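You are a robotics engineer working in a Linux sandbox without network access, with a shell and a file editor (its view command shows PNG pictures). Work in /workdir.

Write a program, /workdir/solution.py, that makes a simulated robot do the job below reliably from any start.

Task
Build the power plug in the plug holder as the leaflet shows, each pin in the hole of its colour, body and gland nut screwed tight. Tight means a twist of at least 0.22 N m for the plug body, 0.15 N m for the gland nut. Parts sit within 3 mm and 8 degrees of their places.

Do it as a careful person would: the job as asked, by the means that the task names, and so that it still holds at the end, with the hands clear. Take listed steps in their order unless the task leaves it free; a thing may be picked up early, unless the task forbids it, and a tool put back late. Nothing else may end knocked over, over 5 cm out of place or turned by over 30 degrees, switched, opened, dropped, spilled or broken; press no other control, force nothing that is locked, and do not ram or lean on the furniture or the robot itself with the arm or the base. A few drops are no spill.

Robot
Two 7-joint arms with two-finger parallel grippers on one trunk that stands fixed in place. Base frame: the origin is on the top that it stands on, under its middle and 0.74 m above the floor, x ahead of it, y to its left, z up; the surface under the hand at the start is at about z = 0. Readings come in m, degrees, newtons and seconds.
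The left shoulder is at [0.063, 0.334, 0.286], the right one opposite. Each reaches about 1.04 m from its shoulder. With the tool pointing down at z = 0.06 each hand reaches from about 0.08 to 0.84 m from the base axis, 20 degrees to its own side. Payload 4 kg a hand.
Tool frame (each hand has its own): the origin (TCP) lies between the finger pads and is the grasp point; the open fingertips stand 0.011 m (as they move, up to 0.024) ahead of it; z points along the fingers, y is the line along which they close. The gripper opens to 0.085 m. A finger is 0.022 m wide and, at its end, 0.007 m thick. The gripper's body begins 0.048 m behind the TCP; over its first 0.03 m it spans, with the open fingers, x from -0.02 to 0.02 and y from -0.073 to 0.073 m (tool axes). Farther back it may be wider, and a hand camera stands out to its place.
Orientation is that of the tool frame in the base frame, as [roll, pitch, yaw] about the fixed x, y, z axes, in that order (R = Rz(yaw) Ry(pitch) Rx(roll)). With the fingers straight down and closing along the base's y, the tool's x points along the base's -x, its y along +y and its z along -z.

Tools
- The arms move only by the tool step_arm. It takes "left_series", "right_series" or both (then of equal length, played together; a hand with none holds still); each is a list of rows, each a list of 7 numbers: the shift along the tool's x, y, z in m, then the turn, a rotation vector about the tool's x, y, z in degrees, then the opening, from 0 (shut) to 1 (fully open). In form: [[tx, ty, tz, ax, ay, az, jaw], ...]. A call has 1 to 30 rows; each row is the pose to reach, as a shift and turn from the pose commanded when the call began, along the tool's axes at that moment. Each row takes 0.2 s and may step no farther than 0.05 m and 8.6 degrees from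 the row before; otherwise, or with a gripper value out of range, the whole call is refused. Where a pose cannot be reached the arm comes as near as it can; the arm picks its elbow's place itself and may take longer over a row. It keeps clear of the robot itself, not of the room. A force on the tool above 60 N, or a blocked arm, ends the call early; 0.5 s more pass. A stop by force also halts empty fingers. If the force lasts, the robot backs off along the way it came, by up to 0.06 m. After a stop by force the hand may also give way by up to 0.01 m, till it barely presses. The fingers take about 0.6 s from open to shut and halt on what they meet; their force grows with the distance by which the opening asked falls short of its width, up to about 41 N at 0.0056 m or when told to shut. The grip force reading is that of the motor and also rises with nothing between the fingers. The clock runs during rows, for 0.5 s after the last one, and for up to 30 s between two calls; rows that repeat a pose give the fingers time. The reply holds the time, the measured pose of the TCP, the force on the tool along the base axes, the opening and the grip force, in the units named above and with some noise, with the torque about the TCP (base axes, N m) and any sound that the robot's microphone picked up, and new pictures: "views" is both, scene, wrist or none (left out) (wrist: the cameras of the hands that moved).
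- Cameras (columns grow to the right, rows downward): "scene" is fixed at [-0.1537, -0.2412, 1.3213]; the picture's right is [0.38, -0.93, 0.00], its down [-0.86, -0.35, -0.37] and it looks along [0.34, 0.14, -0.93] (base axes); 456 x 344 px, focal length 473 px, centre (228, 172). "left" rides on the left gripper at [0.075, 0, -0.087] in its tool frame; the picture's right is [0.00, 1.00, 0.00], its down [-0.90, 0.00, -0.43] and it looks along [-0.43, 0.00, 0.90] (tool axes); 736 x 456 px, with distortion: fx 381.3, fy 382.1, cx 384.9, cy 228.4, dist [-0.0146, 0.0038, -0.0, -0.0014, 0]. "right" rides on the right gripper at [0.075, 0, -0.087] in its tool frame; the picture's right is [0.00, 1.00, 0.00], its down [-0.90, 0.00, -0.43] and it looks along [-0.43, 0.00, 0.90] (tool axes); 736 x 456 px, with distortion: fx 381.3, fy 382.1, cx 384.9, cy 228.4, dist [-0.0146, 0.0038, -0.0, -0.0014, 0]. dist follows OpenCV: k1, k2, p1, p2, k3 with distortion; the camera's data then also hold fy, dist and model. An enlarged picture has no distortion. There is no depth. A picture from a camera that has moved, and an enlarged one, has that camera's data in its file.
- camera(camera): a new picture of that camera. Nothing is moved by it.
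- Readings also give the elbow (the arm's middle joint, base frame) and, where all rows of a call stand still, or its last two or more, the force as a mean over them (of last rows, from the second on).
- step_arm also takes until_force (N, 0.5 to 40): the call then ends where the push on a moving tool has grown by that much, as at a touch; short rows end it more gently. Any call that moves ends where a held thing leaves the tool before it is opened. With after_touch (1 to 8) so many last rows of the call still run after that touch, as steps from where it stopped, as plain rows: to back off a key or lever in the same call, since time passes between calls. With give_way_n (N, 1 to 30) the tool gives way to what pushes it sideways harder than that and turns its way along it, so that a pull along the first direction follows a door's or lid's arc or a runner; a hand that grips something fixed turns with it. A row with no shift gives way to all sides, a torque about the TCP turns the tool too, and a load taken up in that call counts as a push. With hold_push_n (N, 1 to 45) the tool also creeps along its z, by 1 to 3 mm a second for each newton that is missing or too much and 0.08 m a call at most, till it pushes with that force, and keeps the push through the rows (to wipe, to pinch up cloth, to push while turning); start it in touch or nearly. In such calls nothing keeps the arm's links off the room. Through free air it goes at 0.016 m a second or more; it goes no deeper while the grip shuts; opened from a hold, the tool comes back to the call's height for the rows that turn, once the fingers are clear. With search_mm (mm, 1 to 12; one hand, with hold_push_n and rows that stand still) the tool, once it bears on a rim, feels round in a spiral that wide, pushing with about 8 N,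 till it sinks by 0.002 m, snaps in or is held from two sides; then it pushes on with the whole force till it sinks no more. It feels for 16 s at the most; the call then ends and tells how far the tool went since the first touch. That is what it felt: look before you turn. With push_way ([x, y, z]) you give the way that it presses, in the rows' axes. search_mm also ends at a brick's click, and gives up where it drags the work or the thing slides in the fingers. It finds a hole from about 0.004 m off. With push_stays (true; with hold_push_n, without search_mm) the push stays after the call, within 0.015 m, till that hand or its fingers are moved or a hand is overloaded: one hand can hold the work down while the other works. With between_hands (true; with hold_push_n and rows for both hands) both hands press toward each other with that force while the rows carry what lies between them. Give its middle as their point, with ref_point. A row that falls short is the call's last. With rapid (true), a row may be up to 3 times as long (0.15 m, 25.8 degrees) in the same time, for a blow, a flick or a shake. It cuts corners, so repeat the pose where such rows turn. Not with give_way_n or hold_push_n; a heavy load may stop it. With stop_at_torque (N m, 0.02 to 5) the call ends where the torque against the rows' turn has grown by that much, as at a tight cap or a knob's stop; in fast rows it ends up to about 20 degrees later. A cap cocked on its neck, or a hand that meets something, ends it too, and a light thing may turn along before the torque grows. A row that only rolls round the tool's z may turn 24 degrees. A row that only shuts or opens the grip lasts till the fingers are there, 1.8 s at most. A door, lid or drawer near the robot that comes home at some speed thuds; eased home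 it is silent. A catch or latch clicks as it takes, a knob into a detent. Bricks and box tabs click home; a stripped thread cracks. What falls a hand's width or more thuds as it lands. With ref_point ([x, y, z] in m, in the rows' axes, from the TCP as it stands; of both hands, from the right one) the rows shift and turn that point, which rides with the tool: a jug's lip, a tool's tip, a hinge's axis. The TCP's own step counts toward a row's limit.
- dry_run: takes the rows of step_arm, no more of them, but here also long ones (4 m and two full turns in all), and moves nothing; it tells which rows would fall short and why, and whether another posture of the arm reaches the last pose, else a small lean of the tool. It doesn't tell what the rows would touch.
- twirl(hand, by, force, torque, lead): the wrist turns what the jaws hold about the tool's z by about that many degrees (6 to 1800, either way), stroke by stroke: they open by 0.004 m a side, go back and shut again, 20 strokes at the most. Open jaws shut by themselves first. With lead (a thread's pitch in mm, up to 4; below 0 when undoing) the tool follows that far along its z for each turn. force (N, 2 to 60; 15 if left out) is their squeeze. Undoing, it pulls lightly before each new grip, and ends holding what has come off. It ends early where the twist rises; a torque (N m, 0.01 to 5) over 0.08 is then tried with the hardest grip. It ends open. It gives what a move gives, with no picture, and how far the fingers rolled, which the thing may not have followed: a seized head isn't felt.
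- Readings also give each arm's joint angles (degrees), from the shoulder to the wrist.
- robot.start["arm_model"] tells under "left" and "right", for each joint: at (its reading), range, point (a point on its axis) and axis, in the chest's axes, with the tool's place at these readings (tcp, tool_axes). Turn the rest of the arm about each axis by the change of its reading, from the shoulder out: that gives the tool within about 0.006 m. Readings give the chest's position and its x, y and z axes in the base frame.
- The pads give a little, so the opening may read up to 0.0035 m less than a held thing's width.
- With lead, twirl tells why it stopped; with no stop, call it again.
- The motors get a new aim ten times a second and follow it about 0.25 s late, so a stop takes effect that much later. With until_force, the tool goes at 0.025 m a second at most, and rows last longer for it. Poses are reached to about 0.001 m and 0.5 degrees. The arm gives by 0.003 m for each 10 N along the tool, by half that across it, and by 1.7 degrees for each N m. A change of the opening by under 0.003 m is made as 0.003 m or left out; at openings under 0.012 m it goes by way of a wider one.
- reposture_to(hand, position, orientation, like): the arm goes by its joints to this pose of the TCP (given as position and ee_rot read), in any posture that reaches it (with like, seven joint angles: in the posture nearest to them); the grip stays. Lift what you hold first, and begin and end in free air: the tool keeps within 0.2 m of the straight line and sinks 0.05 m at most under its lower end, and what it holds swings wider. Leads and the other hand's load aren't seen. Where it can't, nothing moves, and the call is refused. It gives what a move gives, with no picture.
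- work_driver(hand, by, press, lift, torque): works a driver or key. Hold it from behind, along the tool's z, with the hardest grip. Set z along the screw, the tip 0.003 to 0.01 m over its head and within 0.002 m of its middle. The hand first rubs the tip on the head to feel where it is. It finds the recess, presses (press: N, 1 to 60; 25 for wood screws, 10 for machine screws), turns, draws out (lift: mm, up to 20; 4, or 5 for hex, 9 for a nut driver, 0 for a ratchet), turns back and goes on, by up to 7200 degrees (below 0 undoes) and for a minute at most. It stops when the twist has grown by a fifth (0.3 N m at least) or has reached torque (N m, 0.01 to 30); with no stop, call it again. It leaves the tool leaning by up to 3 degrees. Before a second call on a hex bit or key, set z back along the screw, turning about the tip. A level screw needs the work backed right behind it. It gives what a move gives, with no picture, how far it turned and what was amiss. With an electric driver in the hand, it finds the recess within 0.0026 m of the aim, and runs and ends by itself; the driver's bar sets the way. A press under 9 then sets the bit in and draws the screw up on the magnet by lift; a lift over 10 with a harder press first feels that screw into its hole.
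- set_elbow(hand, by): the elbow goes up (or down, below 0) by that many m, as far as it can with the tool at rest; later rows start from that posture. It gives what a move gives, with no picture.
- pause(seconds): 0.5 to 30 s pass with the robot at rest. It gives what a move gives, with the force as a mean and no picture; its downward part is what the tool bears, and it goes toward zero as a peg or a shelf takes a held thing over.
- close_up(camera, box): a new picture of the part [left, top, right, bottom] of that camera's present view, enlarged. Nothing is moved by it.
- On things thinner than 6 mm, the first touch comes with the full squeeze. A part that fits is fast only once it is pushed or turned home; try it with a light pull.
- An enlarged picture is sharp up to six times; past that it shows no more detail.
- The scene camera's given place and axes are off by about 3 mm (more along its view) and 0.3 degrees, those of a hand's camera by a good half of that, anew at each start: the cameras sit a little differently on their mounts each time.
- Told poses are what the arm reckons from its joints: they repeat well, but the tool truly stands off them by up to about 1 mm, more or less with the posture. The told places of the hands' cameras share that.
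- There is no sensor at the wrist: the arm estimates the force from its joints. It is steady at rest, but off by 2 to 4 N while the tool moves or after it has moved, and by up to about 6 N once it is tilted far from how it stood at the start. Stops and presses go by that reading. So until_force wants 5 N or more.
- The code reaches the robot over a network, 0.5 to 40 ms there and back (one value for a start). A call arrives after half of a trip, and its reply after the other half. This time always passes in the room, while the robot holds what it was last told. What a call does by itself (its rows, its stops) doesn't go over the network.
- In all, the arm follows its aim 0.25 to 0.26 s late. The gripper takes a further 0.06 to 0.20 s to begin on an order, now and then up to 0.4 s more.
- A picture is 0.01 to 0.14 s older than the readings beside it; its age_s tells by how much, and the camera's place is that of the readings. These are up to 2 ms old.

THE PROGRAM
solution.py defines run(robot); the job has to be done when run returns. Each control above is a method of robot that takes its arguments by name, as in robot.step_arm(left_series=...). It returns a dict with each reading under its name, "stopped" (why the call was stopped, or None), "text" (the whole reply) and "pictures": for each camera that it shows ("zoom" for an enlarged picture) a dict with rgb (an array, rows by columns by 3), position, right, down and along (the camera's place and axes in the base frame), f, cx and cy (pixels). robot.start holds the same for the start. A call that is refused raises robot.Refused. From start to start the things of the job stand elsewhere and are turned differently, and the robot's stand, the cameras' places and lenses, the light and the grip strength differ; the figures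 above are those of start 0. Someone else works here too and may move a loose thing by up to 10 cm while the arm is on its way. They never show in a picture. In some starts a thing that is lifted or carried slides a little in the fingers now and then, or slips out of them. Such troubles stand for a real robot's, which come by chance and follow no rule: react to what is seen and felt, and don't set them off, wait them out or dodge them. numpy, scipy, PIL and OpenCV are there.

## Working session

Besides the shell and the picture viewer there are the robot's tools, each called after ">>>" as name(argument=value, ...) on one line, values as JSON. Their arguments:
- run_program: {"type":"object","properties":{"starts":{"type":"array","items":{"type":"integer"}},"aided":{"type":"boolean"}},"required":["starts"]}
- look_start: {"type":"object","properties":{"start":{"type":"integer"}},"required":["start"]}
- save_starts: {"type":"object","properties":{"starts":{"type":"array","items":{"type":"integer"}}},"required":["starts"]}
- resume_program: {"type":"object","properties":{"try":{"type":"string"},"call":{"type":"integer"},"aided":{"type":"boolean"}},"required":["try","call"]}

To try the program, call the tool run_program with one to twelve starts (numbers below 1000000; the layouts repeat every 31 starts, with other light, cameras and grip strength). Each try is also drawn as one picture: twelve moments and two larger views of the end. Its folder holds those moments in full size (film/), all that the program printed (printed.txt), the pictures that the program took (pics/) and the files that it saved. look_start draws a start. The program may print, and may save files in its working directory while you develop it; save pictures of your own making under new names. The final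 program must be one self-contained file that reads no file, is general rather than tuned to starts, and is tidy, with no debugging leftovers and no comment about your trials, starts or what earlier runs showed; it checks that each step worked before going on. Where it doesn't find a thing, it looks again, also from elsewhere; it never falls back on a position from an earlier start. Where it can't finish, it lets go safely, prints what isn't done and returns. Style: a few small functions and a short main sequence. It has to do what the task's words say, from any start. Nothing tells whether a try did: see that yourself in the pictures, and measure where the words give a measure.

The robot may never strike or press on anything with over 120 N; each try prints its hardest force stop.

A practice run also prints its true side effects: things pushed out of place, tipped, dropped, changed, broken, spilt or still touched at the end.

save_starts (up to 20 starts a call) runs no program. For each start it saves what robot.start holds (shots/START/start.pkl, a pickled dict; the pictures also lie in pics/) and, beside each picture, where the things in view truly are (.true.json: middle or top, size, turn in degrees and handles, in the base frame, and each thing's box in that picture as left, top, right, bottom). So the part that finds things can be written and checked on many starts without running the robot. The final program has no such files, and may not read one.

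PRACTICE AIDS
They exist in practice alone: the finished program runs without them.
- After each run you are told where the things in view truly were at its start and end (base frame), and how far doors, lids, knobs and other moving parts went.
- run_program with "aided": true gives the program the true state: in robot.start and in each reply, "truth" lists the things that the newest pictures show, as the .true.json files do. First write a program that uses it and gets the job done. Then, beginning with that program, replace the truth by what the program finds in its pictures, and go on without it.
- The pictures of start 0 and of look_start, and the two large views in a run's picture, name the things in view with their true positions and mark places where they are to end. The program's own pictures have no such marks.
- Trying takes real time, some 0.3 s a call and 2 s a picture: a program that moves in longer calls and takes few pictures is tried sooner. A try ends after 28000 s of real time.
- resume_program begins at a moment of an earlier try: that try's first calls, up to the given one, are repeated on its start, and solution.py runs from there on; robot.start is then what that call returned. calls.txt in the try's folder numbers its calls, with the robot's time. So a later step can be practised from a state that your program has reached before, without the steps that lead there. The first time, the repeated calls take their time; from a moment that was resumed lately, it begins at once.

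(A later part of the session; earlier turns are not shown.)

```bash
cd /workdir && cat src/1_geometry.py src/2_shapes.py src/3_vision.py
```

```text
"""Builds the power plug in its holder.

Every part is a turned shape of known outline. The hand cameras find the parts by colour and silhouette, and
measure them by fitting their edges. Each part is measured again in the fingers, together with the plug below it,
just before it goes in, and once more after it was let go.
"""
import copy
import itertools
import warnings
from dataclasses import dataclass
from functools import cached_property

import cv2
import numpy as np
from scipy.ndimage import binary_dilation, binary_fill_holes, binary_opening, distance_transform_edt, label
from scipy.optimize import linear_sum_assignment
from scipy.spatial import KDTree
from scipy.spatial.transform import Rotation, Slerp

inv = np.linalg.inv
warnings.filterwarnings("ignore", "Gimbal lock")


class Trouble(Exception):
    """A step did not work out."""


# ---------------------------------------------------------------- poses

def frame(position=(0, 0, 0), rotation=np.eye(3)):
    pose = np.eye(4)
    pose[:3, :3], pose[:3, 3] = rotation, position
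    return pose


def turn(axes, degrees):
    return frame(rotation=Rotation.from_euler(axes, degrees, degrees=True).as_matrix())


def lift(z):
    return frame((0, 0, z))


def pointing(yaw, lean):
    """Fingers down with the camera towards -x, leant about the closing line, then turned about the vertical."""
    return turn("yz", [180 - lean, yaw])


def carry(pose, points):
    return np.asarray(points) @ pose[:3, :3].T + pose[:3, 3]


def nudge(six, pivot=np.eye(4)):
    """The motion by a shift and a rotation vector, both in the axes of the pivot."""
    return pivot @ frame(six[:3], Rotation.from_rotvec(six[3:]).as_matrix()) @ inv(pivot)


def rotvec(pose):
    return Rotation.from_matrix(pose[..., :3, :3]).as_rotvec(degrees=True)


def tilt(pose):
    return np.degrees(np.arccos(np.clip(pose[2, 2], -1, 1)))


def heading(pose):
    return np.degrees(np.arctan2(pose[1, 0] - pose[0, 1], pose[0, 0] + pose[1, 1]))


def paced(poses, step):
    """Poses along the chain of the given ones, after its first, no more than the step and 8 degrees apart."""
    points, spins = poses[:, :3, 3], Rotation.from_matrix(poses[:, :3, :3])
    angles = np.degrees((spins[:-1].inv() * spins[1:]).magnitude())
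    times = np.cumsum([0, *np.maximum(np.linalg.norm(np.diff(points, axis=0), axis=1) / step, angles / 8) + 1e-6])
    ticks = np.linspace(0, times[-1], int(np.ceil(times[-1])) + 1)[1:]
    points = np.transpose([np.interp(ticks, times, values) for values in points.T])
    return np.array([frame(point, spin) for point, spin in zip(points, Slerp(times, spins)(ticks).as_matrix())])


def wrap(angle, period=360):
    return (angle + period / 2) % period - period / 2


# ---------------------------------------------------------------- the parts' shapes (mm, z up, keys towards +x)

def circle(r, z, x=0.0, y=0.0):
    """A circle as short pieces of edge."""
    angles = np.linspace(0, 2 * np.pi, int(np.clip(3 * r, 14, 60)), endpoint=False)[:, None] + [-0.01, 0.01]
    return np.stack([x + r * np.cos(angles), y + r * np.sin(angles), z + 0 * angles], -1)


def line(*corners):
    """A chain of lines as short pieces of edge."""
    pieces = []
    for a, b in itertools.pairwise(np.array(corners, float)):
        length = np.linalg.norm(b - a)
        count = int(np.clip(length / 1.2, 2, 24))
        pieces.append(a + (b - a) * ((np.arange(count)[:, None] + 0.5) / count + np.array([-0.1, 0.1]) / length)[..., None])
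    return np.concatenate(pieces)


def mirrored(*corners):
    return np.concatenate([line(*corners), line(*corners) * [1, -1, 1]])


class Shape:
    """A turned shape.

    outline: its section as (radius, height); corners given as lists show no rim.
    blocks: what it takes up, as (half length, half width, rounding, bottom, top).
    marks: further edges.  slot: half width and bottom of a cut through the wall."""

    def __init__(self, outline, blocks, marks=(), slot=(0, 0)):
        self.outline, self.blocks, self.slot = np.array(outline, float), np.array(blocks) / 1000, slot
        self.radius, self.height = self.blocks[:, 2].max(), self.blocks[:, 4].max()
        section = cv2.fillPoly(np.zeros((1000, 700), np.uint8), [np.int32(10 * self.outline + [0, 50])], 1)
        self.section = cv2.erode(section, np.ones((5, 5)))
        rims = [circle(*corner) for corner in outline if isinstance(corner, tuple)]
        self.fixed = np.concatenate([*(rim[~self.in_slot(rim[:, 0])] for rim in rims), *marks])
        rounds = circle(7, 0)[:, 0] / 7
        self.hulls = [np.vstack([r * rounds + np.sign(rounds) * [a, b, 0] + [0, 0, z] for z in ends]) for a, b, r, *ends in self.blocks]
        self.hull = np.vstack(self.hulls)

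    def in_slot(self, mm):
        return (mm[..., 0] > 0) & (np.abs(mm[..., 1]) < self.slot[0]) & (mm[..., 2] > self.slot[1])

    def holds(self, points):
        mm = 1000 * points
        row = np.clip(10 * mm[..., 2] + 50.5, 0, 999).astype(int)
        column = np.clip(10 * np.hypot(mm[..., 0], mm[..., 1]) + 0.5, 0, 699).astype(int)
        return (self.section[row, column] > 0) & ~self.in_slot(mm)

    def edges(self, eye):
        """Its rims and marks, and its flanks as they show from the eye, in m."""
        pieces = [self.fixed]
        away, bearing = 1000 * np.hypot(eye[0], eye[1]) + 1e-6, np.arctan2(eye[1], eye[0])
        for (r0, z0), (r1, z1) in itertools.pairwise(self.outline):
            cosine = (r0 + (r1 - r0) / (z1 - z0) * (1000 * eye[2] - z0)) / away if z1 - z0 > 2 else 1
            for angle in bearing + np.arccos(cosine) * np.array([-1, 1]) if abs(cosine) < 0.9 else ():
                pieces.append(line(*[(r * np.cos(angle), r * np.sin(angle), z) for r, z in ((r0, z0), (r1, z1))]))
        return np.concatenate(pieces) / 1000


class Rack(Shape):
    def holds(self, points):
        return block_gap(points, self.blocks[-1]) < -0.0003


class Pin(Shape):
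    def __init__(self, shaft, length):
        head = [(6.7, -21), (6.7, -18.6), (5.5, -18.6), (5.5, -2), (4.05, 0), (2.75, 0)]
        super().__init__([[0, 0], [shaft / 2, 0], [shaft, 2], [shaft, length - 21], *((r, length + z) for r, z in head),
                          [2.75, length - 8], [0, length - 8]],
                         [(0, 0, shaft, 0, length - 21), (0, 0, 6.7, length - 21, length - 18), (0, 0, 5.5, length - 18, length)])


class Fingers:
    """The fingers at an opening, in the tool frame (m)."""
    OPEN = 0.085

    def __init__(self, opening):
        self.half = opening / 2
        self.tip = np.sqrt(0.0565 ** 2 - (self.half - 0.0058) ** 2) - 0.0323

    def holds(self, points):
        x, y, back = np.abs(points[..., 0]), np.abs(points[..., 1]) - self.half, self.tip - points[..., 2]
        pad = (x < 0.0115) & (y > 0) & (y < np.where(back > 0.005, 0.014, 0.0075)) & (back > -0.0005)
        return pad | ((x < 0.02) & (back > 0.04) & (y > np.interp(points[..., 2], [-0.05, -0.02], [-self.half, 0])))

    def edges(self, eye):
        """The edges of the pads when fully open, as the hand's own camera sees them."""
        return np.concatenate([mirrored((11, 49.1, 5), (11, 49.1, -26.8), (11, 43.94, -26.8)),
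                               mirrored((11, 43.94, 5), (11, 43.94, -26.8), (-11, 43.94, -26.8)),
                               mirrored((-11, 42.66, -26.8), (-11, 42.66, 5)),
                               mirrored((-6, 42.66, 10.6), (6, 42.66, 10.6)),
                               mirrored((10, 43.7, 8.5), (10, 48.1, 8.5))]) / 1000

    def balls(self):
        """Balls (x, y, z, radius) that cover the hand, with a margin."""
        half, tip = self.half, self.tip
        side = [(x, half + y, tip - back, 0.0015) for x in (-0.0105, 0, 0.0105)
                for y, back in ((0.0005, 0.0015), (0.0065, 0.0015), (0.012, 0.008))]
        side += [(x, half + 0.007, tip - back, 0.008) for x in (-0.005, 0.005) for back in (0.016, 0.03)]
        side += [(0, half + 0.018, tip - 0.05, 0.023), (0, 0.6 * half + 0.032, -0.055, 0.022),
                 (0, 0.056, -0.075, 0.023), (0.05, 0.026, -0.146, 0.034)]
        middle = [(0, 0, -0.088, 0.042), (0, 0, -0.122, 0.048), (0.08, 0, -0.097, 0.027), (0.052, 0, -0.11, 0.02)]
        return np.array(side + [(x, -y, z, r) for x, y, z, r in side] + middle)


class Bare:
    """Only the edges of a shape: it hides nothing."""

    def __init__(self, shape):
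        self.edges = shape.edges

    def holds(self, points):
        return np.zeros(points.shape[:-1], bool)


HOLES = [(15.15 * np.cos(a), 15.15 * np.sin(a)) for a in np.radians(72 * np.arange(5))]  # in the order of the colours
PIN_COLOURS = {"green": (25, 140, 55), "brown": (125, 70, 30), "black": (30, 32, 32), "grey": (140, 145, 148), "blue": (20, 85, 190)}
SOCKETS = [frame((0, 0.038 * place, 0.0065)) for place in range(-2, 3)]

HOLDER = Shape([[29.85, 10], [38.2, 10], (38.2, 35), (30.9, 35), (29.85, 30.6), (29.85, 10)],
               [(44, 50, 6, 0, 10), (0, 0, 38.2, 0, 35)],
               [mirrored((44, 56, 10), (-44, 56, 10)), mirrored((50, 50, 10), (50, 0, 10)),
                mirrored((-50, 50, 10), (-50, 0, 10)), mirrored((36.9, 9.8, 35), (29.9, 7.9, 35)),
                mirrored((38.3, 0, 10), (38.3, 6.9, 10), (48.25, 6.9, 10), (48.25, 0, 10)),
                *(circle(4, 11.8, x, y) for x in (-40, 40) for y in (-46, 46))], slot=(10.5, 0))
RACK = Rack([[0, 0]], [(17, 112, 0, 0, 4), (13.5, 95, 0, 0, 36)], [mirrored((13.5, 0, 36), (13.5, 95, 36), (-13.5, 95, 36), (-13.5, 0, 36))])
SHELL = Shape([(24.9, 0), (28.8, 0), [28.8, 39], [29.55, 40.5], (29.55, 47), (25.7, 47), (25.7, 63.3), (25, 64), (23.8, 64),
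               (23.1, 63.2), (23.1, 44), (20, 44), [20, 41], [24.9, 41]],
              [(0, 0, 29.5, 0, 47), (0, 0, 25.7, 0, 64)],
              [mirrored((24.9, 6.5, 47), (24.9, 6.5, 63.3), (22.4, 6.2, 63.9), (22.2, 6.2, 47))], slot=(7, 47.5))
CARRIER = Shape([[0, 0], [21.4, 0], (22.55, 1.2), (22.55, 30), [0, 30]], [(0, 0, 22.5, 0, 30)],
                [*(circle(7.08, 30, *hole) for hole in HOLES), circle(5.55, 30, *HOLES[0]),
                 *(circle(4.53, 30, *hole) for hole in HOLES[1:]), circle(4.3, 0, *HOLES[0]),
                 *(circle(3.3, 0, *hole) for hole in HOLES[1:]), mirrored((22, 5.35, 30), (24.8, 5.35, 30), (24.8, 0, 30))])
PIN, EARTH_PIN = Pin(2.75, 83), Pin(3.8, 85)
RETAINER = Shape([[0, 0], (24.25, 0.2), (24.25, 11.6), [0, 11.6]], [(0, 0, 24.2, 0, 12)],
                 [circle(5.95, 11.4, *hole) for hole in HOLES])
RING = Shape([(26.1, 0.2), (29.45, 0.2), (29.45, 7.6), (26.1, 7.6)], [(0, 0, 29.5, 0, 8)])
BODY = Shape([(26.8, 0), (29.4, 0), (29.4, 42), (18.7, 62.5), [18.7, 64.5], [17.2, 64.5], (17.2, 78.8), (14.6, 78.8), [14.6, 60],
              [26.8, 40]], [(0, 0, 29.5, 0, 42), (0, 0, 24.5, 0, 52), (0, 0, 19.5, 0, 63), (0, 0, 17.3, 0, 79)])
CAGE = Shape([(11.85, 0), (14.1, 0), (14.1, 23.4), [13.4, 24], (12.9, 24), (11.85, 23)], [(0, 0, 14.1, 0, 24)])
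GROMMET = Shape([[7, 0], [10.7, 0], (11.35, 0.7), [11.35, 16], (13.45, 16), (13.45, 24.3), [12.4, 25], [7.8, 25], (7.05, 24.2)],
                [(0, 0, 11.4, 0, 16), (0, 0, 13.5, 16, 25)])
NUT = Shape([[18, 0], (22.5, 0), (22.5, 28.4), (20.1, 33), (8.92, 33), (8.92, 28.5), [18, 28.5]], [(0, 0, 22.5, 0, 33)])
# ---------------------------------------------------------------- measuring by edges

class Camera:
    """A pinhole camera with the lens of the picture."""

    def __init__(self, picture, pose):
        self.lens = np.array([[picture["f"], 0, picture["cx"]], [0, picture.get("fy", picture["f"]), picture["cy"]], [0, 0, 1.0]])
        self.lens[:2, 2] -= 0.5
        self.size, self.pose = np.array(picture["rgb"].shape[1::-1]), pose

    eye = property(lambda self: self.pose[:3, 3])

    def but(self, **changes):
        changed = copy.copy(self)
        vars(changed).update(changes)
        return changed

    def pixels(self, points):
        seen = (np.asarray(points) - self.eye) @ self.pose[:3, :3] @ self.lens.T
        return seen[..., :2] / np.maximum(seen[..., 2:], 1e-6)

    def at_height(self, pixels, z):
        rays = np.insert(np.asarray(pixels, float), 2, 1, axis=-1) @ inv(self.lens).T @ self.pose[:3, :3].T
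        return self.eye + rays * ((z - self.eye[2]) / rays[..., 2:])

    def pixel_size(self, point):
        """In mm, at the point."""
        return 1000 * (point - self.eye) @ self.pose[:3, 2] / self.lens[0, 0]

    def shows(self, pixels, border=2):
        return ((pixels >= border) & (pixels < self.size - border)).all(-1)


class View(Camera):
    """A picture together with its camera."""

    def __init__(self, picture, pose):
        super().__init__(picture, pose)
        self.rgb = np.ascontiguousarray(picture["rgb"])
        if "dist" in picture:
            self.rgb = cv2.undistort(self.rgb, self.lens, np.array(picture["dist"], float))
        tone = cv2.GaussianBlur(np.sqrt(self.rgb.astype(np.float32) / 255 + 0.01), (0, 0), 0.8)
        self.slopes = [cv2.Sobel(tone, cv2.CV_32F, i, 1 - i, scale=1 / 8) for i in (1, 0)]

    @cached_property
    def masks(self):
        """Where the picture shows the mat, and where each colour of the parts."""
        smooth = cv2.GaussianBlur(self.rgb.astype(np.float32) / 255, (0, 0), 0.5)
        hue, saturation, value = cv2.split(cv2.cvtColor(smooth, cv2.COLOR_RGB2HSV))
        teal = (hue > 138) & (hue < 182) & (saturation > 0.4) & (value > 0.15)
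        tint, rich, bright = np.percentile([hue[teal], saturation[teal], value[teal]], 60, axis=1) if teal.any() else (160, 0.6, 0.5)
        pale, dark = saturation < 0.58 * rich, value < 0.5 * bright
        mat = (np.abs(hue - tint) < 15) & ~pale & (value > 0.3 * bright)
        masks = {"mat": mat, "any": ~mat, "light": pale & ~dark, "black": dark, "yellow": ~pale & ~dark & (hue > 17) & (hue < 90),
                 "red": binary_dilation(~pale & (value > 0.3 * bright) & (np.abs(wrap(hue + 3)) < 20))}
        return {name: mask.astype(np.float32) for name, mask in masks.items()}

    @cached_property
    def maps(self):
        """At half size, how clearly an edge runs in each of twelve directions."""
        du, dv = (cv2.resize(slope, None, fx=0.5, fy=0.5, interpolation=cv2.INTER_AREA) for slope in self.slopes)
        power = [np.linalg.norm(du * np.cos(a) + dv * np.sin(a), axis=2) for a in np.arange(12) * np.pi / 12]
        clear = [np.maximum(power[i] - power[i - 6], 0) for i in range(12)]
        return np.stack([cv2.GaussianBlur(c / (c + 0.015), (0, 0), 1.0) for c in clear])

    def contrast(self, edges, offsets):
        """How sharply the colour changes across the edges, and not along them, so many pixels beside them."""
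        pixels, normals = (values[:, None] for values in traces(self, edges))
        du, dv = (sample(slope, pixels + offsets[:, None] * normals) for slope in self.slopes)
        across = np.linalg.norm(du * normals[..., :1] + dv * normals[..., 1:], axis=-1)
        along = np.linalg.norm(dv * normals[..., :1] - du * normals[..., 1:], axis=-1)
        return np.maximum(across - along, 0)


def sample(image, pixels):
    grid = pixels.reshape(-1, pixels.shape[-2], 2).astype(np.float32)
    return cv2.remap(image, grid, None, cv2.INTER_LINEAR).reshape(pixels.shape[:-1] + image.shape[2:])


def visible_edges(view, pieces, hiding=()):
    """The edges of the (shape, pose) pieces that neither they nor the hiding ones cover."""
    edges = np.concatenate([carry(pose, shape.edges(carry(inv(pose), view.eye))) for shape, pose in pieces])
    edges = edges[view.shows(view.pixels(edges[:, 0]))]
    rays = view.eye - edges[:, 0]
    steps = np.r_[0.0004:0.004:0.0006, 0.004:np.linalg.norm(rays, axis=1).max(initial=0) - 0.04:0.0016][:, None, None]
    probes = edges[:, 0] + steps * rays / np.linalg.norm(rays, axis=1, keepdims=True)
    free = np.ones(len(edges), bool)
    for shape, pose in [*pieces, *hiding]:
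        free &= ~shape.holds(carry(inv(pose), probes)).any(0)
    return edges[free]


def traces(view, edges):
    """Where the edges lie in the picture, and their normals there."""
    ends = view.pixels(edges)
    normals = (ends[:, 1] - ends[:, 0])[:, ::-1] * [1, -1]
    return ends.mean(1), normals / (np.linalg.norm(normals, axis=1, keepdims=True) + 1e-9)


def sway(view, points, pivot):
    """How the points move in the picture with each of the six motions about the pivot."""
    return np.stack([view.pixels(carry(nudge(six, pivot), points)) - view.pixels(points) for six in 1e-5 * np.eye(6)], -1) / 1e-5


def best_shift(view, edges, pivot, spread):
    """The motion, within the spread, whose shift in the picture lays the edges on most contrast."""
    pixels, normals = traces(view, edges)
    gain = sway(view, edges[:, 0], pivot).mean(0) * spread
    cover = gain @ gain.T + np.eye(2)
    wide, high = np.minimum(1.5 * np.sqrt(np.diag(cover)), 100).astype(int)
    maps = np.pad(view.maps, ((0, 0), (high, high + 1), (wide, wide + 1)))
    kinds = np.round(np.arctan2(normals[:, 1], normals[:, 0]) * 12 / np.pi).astype(int) % 12
    corners = np.round((pixels - 0.5) / 2).astype(int)
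    votes = sum(maps[kind, v:v + 2 * high + 1, u:u + 2 * wide + 1] for kind, (u, v) in zip(kinds, corners))
    shifts = 2.0 * np.stack(np.meshgrid(np.arange(-wide, wide + 1), np.arange(-high, high + 1)), -1)
    votes = votes * (1 - 0.02 * np.sum(shifts @ inv(cover) * shifts, -1))
    return spread * (gain.T @ np.linalg.solve(cover, shifts.reshape(-1, 2)[votes.argmax()]))


def fit(view, pieces, pivot, spread, hiding=()):
    """The share of the pieces' edges that the picture shows, and the motion that lays them there.

    The spread holds the doubt about the pose, in mm and degrees along the axes of the pivot."""
    spread, six = np.r_[np.array(spread[:3]) / 1000, np.radians(spread[3:])], np.zeros(6)
    for width in (None, 6, 4, 2.5, 1.5):
        edges = visible_edges(view, [(shape, nudge(six, pivot) @ pose) for shape, pose in pieces], hiding)
        if len(edges) < 20:
            return 0.0, np.eye(4)
        if width is None:
            six = best_shift(view, edges, pivot, spread * [1, 1, 1, 0, 0, 0])
            continue
        gain = np.einsum("ni,nij->nj", traces(view, edges)[1], sway(view, edges[:, 0], pivot)) * spread
        offsets, step = np.linspace(-3 * width, 3 * width, 31), np.zeros(6)
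        contrast = view.contrast(edges, offsets)
        for _ in range(6):
            near = contrast ** 2 * np.exp(-0.5 * ((offsets - (gain @ step)[:, None]) / width) ** 2) + 1e-12
            weight = near.max(1) / (near.max(1) + 0.015 ** 2) / width ** 2
            pull = gain.T @ (weight * (near @ offsets) / near.sum(1)) - 4 * six / (spread + 1e-12)
            step = np.linalg.solve(gain.T * weight @ gain + 4 * np.eye(6), pull)
        six = six + step * spread
    peak = contrast[:, 12:19].max(1)
    return np.mean(peak / (peak + 0.01) * (peak >= 0.8 * contrast[:, 5:26].max(1))), nudge(six, pivot)


def measure(view, shape, poses, spread, hiding=()):
    """The best score, and its pose, of a shape that is fitted from each of the poses."""
    fits = [fit(view, [(shape, pose)], pose @ lift(shape.height / 2), spread, hiding) for pose in poses]
    return best((score, motion @ pose) for (score, motion), pose in zip(fits, poses))


def likely_spins(view, shape, pose, hiding):
    """The few turns of the pose about its axis at which the picture shows most of the shape's edges."""
    poses = np.array([pose @ turn("z", angle) for angle in range(0, 360, 3)])
    peaks = [view.contrast(visible_edges(view, [(shape, pose)], hiding), np.arange(-4, 5)).max(1) for pose in poses]
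    votes = np.array([np.sum(peak / (peak + 0.01) - 0.4) for peak in peaks])
    votes[(votes < np.roll(votes, 1)) | (votes < np.roll(votes, -1))] = -np.inf
    return poses[np.argsort(-votes)[:3]]


def best(results):
    return max(results, key=lambda result: result[0])


def colour_costs(view, patches):
    """How unlike each of the five patches of points is to each pin colour."""
    seen = np.median(sample(view.rgb, view.pixels(patches)), axis=1)
    known = np.array(list(PIN_COLOURS.values()), float)
    return np.linalg.norm(seen[:, None] / seen.mean() - known / known.mean(), axis=2)
```

```bash
cd /workdir && cat src/4_room.py src/5_finding.py dev/hook.py dev/s.py dev/build.sh
```

```text
# ---------------------------------------------------------------- room to move

def corner_gap(a, b):
    """The distance from a corner, given those from its two sides; below zero inside."""
    return np.hypot(np.maximum(a, 0), np.maximum(b, 0)) + np.minimum(np.maximum(a, b), 0)


def block_gap(points, block):
    """The distance of the points from a block (half length, half width, rounding, bottom, top)."""
    length, width, rounding, bottom, top = block
    side = corner_gap(np.abs(points[..., 0]) - length, np.abs(points[..., 1]) - width) - rounding
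    return corner_gap(side, np.maximum(bottom - points[..., 2], points[..., 2] - top))


def ball_gap(balls, others):
    """The least distance between two sets of balls (x, y, z, radius)."""
    balls, others = balls[..., :, None, :], others[..., None, :, :]
    return (np.linalg.norm(balls[..., :3] - others[..., :3], axis=-1) - balls[..., 3] - others[..., 3]).min((-1, -2))


def carry_balls(poses, balls):
    centres = balls[:, :3] @ poses[..., :3, :3].swapaxes(-1, -2) + poses[..., None, :3, 3]
    return np.concatenate([centres, np.broadcast_to(balls[:, 3:], centres.shape[:-1] + (1,))], -1)


def rod(start, end, radius, count):
    return np.insert(np.linspace(start, end, count, axis=-2), 3, radius, axis=-1)


@dataclass(eq=False)
class Thing:
    name: str
    shape: Shape
    colour: str
    pose = None  # while it is not known
    mistaken = ()  # places where something else was taken for it

    centre = property(lambda self: carry(self.pose, (0, 0, self.shape.height / 2)))

    def gap(self, points):
        local = carry(inv(self.pose), points)
        return np.min([block_gap(local, block) for block in self.shape.blocks], 0)


class Bench:
    """What stands on the bench, as far as it has been seen."""
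    CELL = 0.01
    GRID = np.stack(np.meshgrid(np.arange(-0.5, 1, CELL), np.arange(-1.1, 1.1, CELL), 0.0, indexing="ij"), -1)[:, :, 0]
    MAST = [(np.eye(4), (0, 0, 0.052, 0, 0.05)), (np.eye(4), (0, 0, 0.035, 0, 0.1)),
            (frame((-0.02, 0, 0)), (0.093, 0.028, 0, 0.085, 0.11)), (frame((0, 0, 0.1)) @ turn("y", -10.5), (0, 0, 0.026, 0, 0.75)),
            (frame((-0.12, 0, 0)), (0.04, 0.09, 0.06, 0.8, 1.1))]
    HEIGHTS = (0.16, 0.28, 2.0)  # of what may stand at the stock's front, a little behind it, and far behind or beside the bench

    def __init__(self, things):
        self.things, self.floor = things, 0.15  # nothing is known at first, so the arms stay high
        self.seen = self.mat = np.zeros(self.GRID.shape[:2], bool)
        self.fence_off(self.GRID[..., 0] > 0.4, -0.45, 0.5)

    def note(self, view):
        """Add what the view shows of the mat. The bench is the stretch of mat in front of the robot."""
        pixels = view.pixels(self.GRID)
        self.seen = self.seen | (view.shows(pixels) & (sample(view.masks["mat"], pixels) > 0.9))
        patches = label(binary_opening(self.seen))[0]
        front = patches[np.linalg.norm(self.GRID - [0.2, 0, 0], axis=-1) < 0.25]
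        self.mat = binary_fill_holes(self.seen & binary_dilation(patches == np.bincount(front[front > 0], minlength=1).argmax()))

    def chart(self):
        """Fence off what is not mat, now that all things on it are known."""
        free = self.mat.copy()
        for thing in self.things:
            if thing.pose is not None:
                free |= thing.gap(self.GRID + [0, 0, thing.centre[2]]) < 0.012
        across = self.GRID[..., 1][self.mat]
        self.floor = 0
        self.fence_off(~binary_fill_holes(free) & (self.GRID[..., 0] > 0.3), across.min(), across.max())

    def fence_off(self, stock, right, left):
        """Keep the arms from the stock's cells and all behind them, from the next bench, and from the shelf at the left."""
        x, y, stock = self.GRID[..., 0], self.GRID[..., 1], np.logical_or.accumulate(stock)
        front, behind, far = (np.pad(stock, ((cells, 0), (0, 0)))[:len(stock)] for cells in (0, 7, 18))
        front |= y < right - 0.05
        far |= (x > 0.05) & ((y < right - 0.25) | (y > left))
        self.fences = [self.CELL * (distance_transform_edt(~cells) - distance_transform_edt(cells)) for cells in (front, behind, far)]

    def cells(self, points):
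        cell = np.round((points[..., :2] - self.GRID[0, 0, :2]) / self.CELL).astype(int)
        return tuple(np.moveaxis(np.clip(cell, 0, np.array(self.mat.shape) - 1), -1, 0))

    def gap(self, balls, ignore=()):
        """The distance of each ball from whatever stands about, but for the things to ignore."""
        points, cells = balls[..., :3], self.cells(balls)
        gaps = np.min([corner_gap(fence[cells], points[..., 2] - top) for fence, top in zip(self.fences, self.HEIGHTS)], 0)
        for pose, block in self.MAST:
            gaps = np.minimum(gaps, block_gap(carry(inv(pose), points), block))
        low = points[..., 2] - balls[..., 3] < 0.24
        near = gaps[low]
        for thing in self.things:
            if thing.pose is not None and thing not in ignore:
                near = np.minimum(near, thing.gap(points[low]))
        gaps[low] = near
        return np.minimum(gaps, points[..., 2] - self.floor) - balls[..., 3]


class Arm:
    """An arm's joints, from the robot's own model."""
    MARGINS = np.radians([4, 4, 4, 2, 4, 3, 8])

    def __init__(self, model, chest):
        self.at = np.radians(model["at"])
        self.low, self.high = np.radians(model["range"]).T + [self.MARGINS, -self.MARGINS]
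        self.low[5] = np.radians(25)  # the wrist stays bent the same way
        self.points = np.array(model["point"]) + chest
        self.axes = np.array(model["axis"]) / np.linalg.norm(model["axis"], axis=1)[:, None]
        self.tool = frame(np.array(model["tcp"]) + chest, Rotation.from_matrix(np.array(model["tool_axes"]).T).as_matrix())
        self.base = self.points[0] * [1, 1, 0]
        self.column = np.vstack([rod(self.base + [0, 0, 0.02], self.base + [0, 0, 0.22], 0.05, 9),
                                 [*self.base[:2], self.points[1, 2], 0.068], [*(self.base + [-0.05, 0, 0.03]), 0.045]])
        low, high = self.low.copy(), self.high.copy()
        low[1:3], high[2] = np.radians([-40, -25]), np.radians(25)
        self.stock = np.random.default_rng(0).uniform(low, high, (30000, 7))
        self.index = KDTree(self.traits(self.forward(self.stock)[2]))

    @staticmethod
    def traits(tools):
        return np.hstack([tools[:, :3, 3] - 0.31 * tools[:, :3, 2], 0.15 * tools[:, :3, 2], 0.08 * tools[:, :3, 0]])

    def forward(self, postures):
        """The joints' places and axes, and the tool's pose, for each posture."""
        spin, shift = np.tile(np.eye(3), (len(postures), 1, 1)), np.zeros((len(postures), 3))
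        points, axes = [], []
        for point, axis, angles in zip(self.points, self.axes, (postures - self.at).T[..., None, None]):
            points.append(spin @ point + shift)
            axes.append(spin @ axis)
            cross = np.cross(np.eye(3), axis)
            spin = spin @ (np.eye(3) + np.sin(angles) * cross + (1 - np.cos(angles)) * (cross @ cross))
            shift = points[-1] - spin @ point
        tools = np.tile(np.eye(4), (len(postures), 1, 1))
        tools[:, :3, :3], tools[:, :3, 3] = spin @ self.tool[:3, :3], spin @ self.tool[:3, 3] + shift
        return np.stack(points, 1), np.stack(axes, 1), tools

    def guesses(self, goals, count):
        """Postures with the elbow up that bring the tool near each goal."""
        return self.stock[self.index.query(self.traits(goals), count)[1]].reshape(-1, 7)

    def solve(self, goals, postures):
        """The postures near the given ones that reach the goals, and which of them do."""
        postures, left = postures.copy(), np.arange(len(goals))
        for _ in range(25):
            points, axes, tools = self.forward(postures[left])
            spins = Rotation.from_matrix(goals[left, :3, :3] @ tools[:, :3, :3].swapaxes(1, 2)).as_rotvec()
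            miss = np.hstack([goals[left, :3, 3] - tools[:, :3, 3], 0.3 * spins])
            gain = np.concatenate([np.cross(axes, tools[:, None, :3, 3] - points), 0.3 * axes], 2)
            step = (gain @ np.linalg.solve(gain.swapaxes(1, 2) @ gain + 1e-4 * np.eye(6), miss[..., None]))[..., 0]
            step /= np.maximum(1, np.abs(step).max(1, keepdims=True) / 0.4)
            postures[left] = np.clip(postures[left] + step, self.low, self.high)
            left = left[np.linalg.norm(miss, axis=1) > 5e-4]
            if not len(left):
                break
        return postures, ~np.isin(np.arange(len(goals)), left)

    def links(self, postures):
        """Balls that cover the upper arm, the forearm and the wrist; and the tool's poses."""
        points, _, tools = self.forward(postures)
        return (rod(points[:, 1], points[:, 3], 0.06, 9), rod(points[:, 3], points[:, 5], 0.055, 8)[:, 1:],
                rod(points[:, 5], tools[:, :3, 3] - 0.15 * tools[:, :3, 2], 0.048, 6)[:, 1:], tools)



# ---------------------------------------------------------------- finding things on the mat

def silhouette(camera, shape, pose):
    mask = np.zeros(camera.size[::-1], np.uint8)
    for hull in shape.hulls:
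        corners = np.clip(camera.pixels(carry(pose, hull)), -3000, 3000)
        cv2.fillConvexPoly(mask, cv2.convexHull(np.int32(16 * corners)), 1, shift=4)
    return mask


def match(view, thing, pose, reach=3, grain=1):
    """How well the thing's colour gives way to the mat at its silhouette, and the pose within reach where it does best.

    Reach and grain are in mm. The score is 1 at best, 0 where the place is hidden, and below 0 where there is only mat."""
    points = carry(pose, thing.shape.hull)
    pixels, middle, reach = view.pixels(points), points.mean(0), reach // grain
    scale = view.pixel_size(middle) / grain
    if scale <= 0 or not view.shows(pixels).any() or np.ptp(pixels) * scale > 2000:
        return 0.0, pose
    size = np.int32(scale * np.ptp(pixels, axis=0)) + 14
    crop = np.array([[scale, 0, 7 - scale * pixels[:, 0].min()], [0, scale, 7 - scale * pixels[:, 1].min()], [0, 0, 1]])
    inside = silhouette(view.but(lens=crop @ view.lens, size=size), thing.shape, pose)
    depth = cv2.distanceTransform(inside, cv2.DIST_L2, 3) - cv2.distanceTransform(1 - inside, cv2.DIST_L2, 3)
    rim, surround = (depth > 1.2) & (depth < 3), (depth < -1.5) & (depth > -5)
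    colour, mat = (cv2.warpAffine(view.masks[name], crop[:2] + [0, 0, reach], size + 2 * reach) for name in (thing.colour, "mat"))
    filled, free, empty = (cv2.matchTemplate(mask, np.float32(band / band.sum()), cv2.TM_CCORR)
                           for mask, band in ((colour, rim), (mat, surround), (mat * (1 - colour), rim)))
    _, score, _, shift = cv2.minMaxLoc(filled * free - 0.7 * empty)
    return score, frame(view.at_height(view.pixels(middle) + (np.array(shift) - reach) / scale, middle[2]) - middle) @ pose


def patches(view, thing, others, bench):
    """The middle, and the doubt about it (mm), of each patch of the thing's colour that the others don't explain."""
    mask = np.uint8(view.masks[thing.colour])
    for other in others:
        mask[binary_dilation(silhouette(view, other.shape, other.pose), iterations=2)] = 0
    off_mat, size = Bench.CELL * distance_transform_edt(~bench.mat), 1000 * np.ptp(thing.shape.hull, axis=0).max()
    for left, top, width, height, area in cv2.connectedComponentsWithStats(mask)[2][1:]:
        middle = view.at_height([left + width / 2, top + height / 2], 0.015)
        scale = view.pixel_size(middle)
        extent = scale * max(width, height)
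        if 0.5 * size < extent < 2.5 * size + 30 and area * scale ** 2 > 4 * size and off_mat[bench.cells(middle)] < 0.07:
            yield middle * [1, 1, 0], int(min(10 + abs(extent - size) / 2, 70))


def laid(shape):
    """The pose of a shape that lies on its side, along x."""
    return lift(shape.radius) @ turn("y", 90) @ lift(-shape.height / 2)


def rests(shape):
    """The poses in which a shape can rest on the mat at the origin."""
    spins = [turn("z", angle) for angle in range(0, 360, 15)]
    if shape in (HOLDER, RACK):
        return spins[:12]
    return spins[:not isinstance(shape, Pin)] + [spin @ laid(shape) for spin in spins if shape.height > shape.radius]


def find(thing, views, bench, least):
    """The pose in which the thing shows best in one view and is not missing in another, or None."""
    found = [(least, None)]
    others = [other for other in bench.things if other is not thing and other.pose is not None]
    for view in views:
        for middle, reach in patches(view, thing, others, bench):
            guesses = [match(view, thing, frame(middle) @ rest, reach, grain=2) for rest in rests(thing.shape)]
            for score, pose in (guesses[0], best(guesses)):
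                pivot = frame(carry(pose, (0, 0, thing.shape.height / 2)))
                free = all(other.gap(pivot[:3, 3]) > 0.004 for other in others)
                if score > 0.15 and free and all(np.linalg.norm(pivot[:3, 3] - miss) > 0.015 for miss in thing.mistaken):
                    pose = best(match(view, thing, nudge([0, 0, 0, 0, 0, angle], pivot) @ pose, 6) for angle in np.arange(-4, 5) / 30)[1]
                    scores = [match(other, thing, pose)[0] for other in views]
                    found.append((max(scores) + min(0, *scores) + 0.04 * (tilt(pose) < 45), pose))
    return best(found)[1]


# ======== development hooks
import time as _time, traceback as _tb, pickle as _pk
np.set_printoptions(suppress=True, linewidth=220, precision=2)
_LOG = open("log.txt", "w"); _S = dict(t=0, n=0, calls=0, tag="", truth={}, depth=0)
def _log(*a): _LOG.write(f"{_S['t']:6.1f} #{_S['calls']:<3} " + " ".join(str(x) for x in a) + "\n"); _LOG.flush()
def _six(p): return np.r_[p[:3, 3] * 1000, rotvec(p)].round(1)
_print = print
def print(*a): _log("PRINT", *a); _print(*a)
class _Spy:
    def __init__(s, r): s.r = r; s.start = r.start; s.Refused = r.Refused; _S["o"] = r.start
    def __getattr__(s, name):
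        def f(**k):
            try: o = getattr(s.r, name)(**k)
            except s.r.Refused as e:
                h = k.get("hand")
                if name == "reposture_to": _log("REFUSED", h, "from", _S["o"][h + "_joint angles"], _S["o"][h + "_position"], "to", np.round(k["like"]).tolist(), np.round(k["position"], 3).tolist(), "other", np.round(_S["o"][{"left": "right", "right": "left"}[h] + "_joint angles"]).tolist())
                raise
            if "left_position" in o: _S["o"] = o
            _S["calls"] += 1; _S["t"] = o.get("time", _S["t"])
            tr = o.get("truth") or []
            for t in (tr["things"] if isinstance(tr, dict) else tr): _S["truth"][t["name"]] = t
            h = k.get("hand") or ("left" if "left_series" in k else "right")
            if o.get("stopped") or name == "twirl": _log("  ", name, "STOP", (o["stopped"] or "").replace("the force on the tool changed by as much as was asked", "until_force").split("; the commanded")[0][:110], np.array(o[h + "_ft_force"]), "z", o[h + "_position"][2], [l for l in o["text"].split("\n") if "rolled" in l or "strokes" in l])
            for l in o.get("text", "").split("\n"):
                if l.startswith("sound"): _log("  ", l)
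            return o
        return f
def _true(name):
    key = name.replace(" pin", " contact pin")
    t = [t for n, t in _S["truth"].items() if n.endswith(key)]
    return f"true {np.array(t[0]['centre']) * 1000} yaw {wrap(t[0]['yaw'] - 90):.0f} tilt {t[0]['tilt']}" if t else ""
_fit = fit
def fit(view, pieces, pivot, spread, hiding=()):
    score, motion = _fit(view, pieces, pivot, spread, hiding)
    _S.setdefault("fits", []).append((score, view, [(s, motion @ p) for s, p in pieces], hiding, _six(inv(pivot) @ motion @ pivot)))
    return score, motion
def _draw(name):
    fits = _S.pop("fits", []); out = []
    for view in {id(f[1]): f[1] for f in fits}.values():
        mine = [f for f in fits if f[1] is view]; f = max(mine, key=lambda f: f[0])
        im = view.rgb[:, :, ::-1].copy()
        for u in view.pixels(visible_edges(view, f[2], f[3]).mean(1)): cv2.circle(im, tuple(np.int32(u * 8)), 6, (255, 255, 0), -1, cv2.LINE_AA, 3)
        _S["n"] += 1; cv2.imwrite(f"o{_S['n']:03d}_{name.replace(' ', '_')}.jpg", im[::-1, ::-1], [1, 85])
        out.append(f"o{_S['n']} {[round(float(m[0]), 2) for m in mine]} {f[4]}")
    return " | ".join(out)
def _wrap(cls, name, tell):
    old = getattr(cls, name)
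    def new(self, *a, **k):
        t0 = _time.process_time()
        try: r = old(self, *a, **k)
        except Trouble as e:
            _log(name, "TROUBLE", e, _draw(name)); raise
        _log(name, *tell(self, r, *a), f"[{_time.process_time() - t0:.1f}s]"); return r
    setattr(cls, name, new)
def _way(w): return f"{w.hand.side} lean {lean_of(w.poses[0]):.0f} yaw {np.degrees(np.arctan2(w.poses[0][1,1], w.poses[0][0,1])) - 90:.0f} cost {w.cost:.2f} at {w.poses[0][:3,3]*1000}"
_wrap(Job, "search", lambda j, r, things, *a: [len(r), *(f"{t.name} {(t.centre*1000).round()} tilt {tilt(t.pose):.0f};" for t in things), _draw("glance")[:0], [(h.mount[:3,3]*1000-[75,0,-87.3]).round(1).tolist() for h in j.hands]])
_wrap(Job, "read_rack", lambda j, r: [_draw("rack"), [(p.name[:5], round(p.pose[1, 3] * 1000)) for p in j.parts if p.is_pin]])
_wrap(Job, "plan", lambda j, w, p: [p.name, w and _way(w)])
_wrap(Job, "sight", lambda j, r, h, p, *a: [p.name, r, _draw("sight_" + p.name), (p.centre * 1000).round(1), f"yaw {heading(p.pose):.1f} tilt {tilt(p.pose):.0f}", _true(p.name)])
_wrap(Job, "sight_held", lambda j, r, h, p: [p.name, _draw("held_" + p.name), _way(h.way), h.opening])
_wrap(Job, "sight_stack", lambda j, r, *a: [_draw("stack")])
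_wrap(Job, "check", lambda j, r, p, *a: [p.name, r, _draw("check_" + p.name), _six(inv(p.place) @ p.pose), _true(p.name)])
for _n in ("insert", "set_down", "unhook", "screw"): _wrap(Job, _n, lambda j, r, *a, _n=_n: [_draw(_n)])
_let_go = Hand.let_go
def _lg(h, o): _log("   let_go", h.held.name, "part at", _six(inv(h.held.place) @ h.pose @ inv(h.grasp)), np.array(h.reading("ft_force"))); _let_go(h, o)
Hand.let_go = _lg
_travel = Hand.travel
def _tv(h, way):
    t0, c0 = _S["t"], _S.get("follows", 0)
    try: _travel(h, way)
    finally: _log("   travel", h.side, "JOINTS" if _S.get("follows", 0) > c0 else "glide", h.held.name if h.held else "", f"{_S['t'] - t0:.1f}s", np.degrees(h.posture).round(), "off", np.degrees(h.posture - way.posture).round()[[0, 2, 4, 6]])
Hand.travel = _tv
_route = Hand.route
def _rt(h, goal):
    if goal is not h.PARKED: _S["follows"] = _S.get("follows", 0) + 1
    return _route(h, goal)
Hand.route = _rt
_move = Hand.move
def _mv(h, *g, **k):
    r = _move(h, *g, **k)
    if not r and not h.reply["stopped"]: _log("SHORT", _six(inv(g[-1]) @ h.pose), h.reply["text"][:200].replace("\n", " "))
    return r
Hand.move = _mv
_feel = Hand.feel_in
def _fl(h):
    p = h.pose; _feel(h); _log("   FEEL", (h.pose - p)[:3, 3] * 1000, [l for l in h.reply["text"].split("\n") if not l.startswith(("left_", "right_", "time", "chest"))][:3])
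Hand.feel_in = _fl
_run = run
def run(robot):
    try: _run(_Spy(robot))
    except Exception: _log(_tb.format_exc()); raise
    _log("END", _time.process_time())
import os as _os
def _dump(job):
    _os.makedirs("st", exist_ok=True)
    keep = lambda o, names: {n: getattr(o, n) for n in names if hasattr(o, n)}
    _pk.dump(dict(things={t.name: keep(t, ("pose", "last_seen", "fell", "upset", "verified", "on_plug", "tight")) for t in job.bench.things}, stack=[t.name for t in job.stack],
                  bench=keep(job.bench, ("floor", "seen", "mat")),
                  hands=[{**keep(h, ("aim", "jaw", "mount", "mount_score", "parked", "grasp")), "held": h.held and h.held.name} for h in job.hands],
                  start={k: v for k, v in job.hands[0].robot.start.items() if k in ("arm_model", "chest position")},
                  pictures={s: {**p, "rgb": np.zeros(p["rgb"].shape[:2], bool)[:, :, None]} for s, p in job.hands[0].robot.start["pictures"].items()}),
             _gz.open(f"st/{_S['calls']}.pkl", "wb"))
import gzip as _gz
def _before(name):
    old = getattr(Job, name)
    def new(self, *a, **k):
        _dump(self); _log("STATE", name, *[x.name for x in a if hasattr(x, "name")]); return old(self, *a, **k)
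    setattr(Job, name, new)
for _n in ("build_in", "unhook"): _before(_n)
def _restore(robot, path):
    d = _pk.load(_gz.open("/workdir/runs/" + path)); spy = _Spy(robot); spy.start = {**robot.start, **d["start"], "pictures": d["pictures"]}
    job = Job(spy); by = {t.name: t for t in job.bench.things}
    for n, v in d["things"].items(): vars(by[n]).update(v)
    job.stack = [by[n] for n in d["stack"]]; vars(job.bench).update(d["bench"]); job.bench.chart()
    for h, v in zip(job.hands, d["hands"]): vars(h).update(v); h.held = by.get(v["held"])
    return job, by
def _say(hand, *names):
    hand.robot.camera(camera=hand.side)
    return " | ".join(n + " " + _true(n)[5:] for n in names)
import sys,glob,re
for d in sorted(sum((glob.glob(f'runs/{a}*') for a in sys.argv[1:]),[])):
    L=open(d+'/log.txt').read().split('\n'); print('==',d, next((l.split()[0] for l in L if ' END' in l),'NO END'))
    last=None
    for l in L:
        if re.search(r'PRINT|REFUSED|SHORT|FEEL|JOINTS \w|Traceback|Error|check (?!ring).* False|sight .* False|sound',l) or ('STOP' in l and 'until_force' not in l and 'twirl' not in l):
            key=l[12:]
            if key!=last: print(l[:200])
            last=key
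cd /workdir; cat src/[1-6]*.py > dev/core.py
if [ -f src/7_job.py ]; then cat src/[1-7]*.py > dev/full.py; cat dev/full.py "$@" > solution.py; python3 -c "import solution"; fi
```

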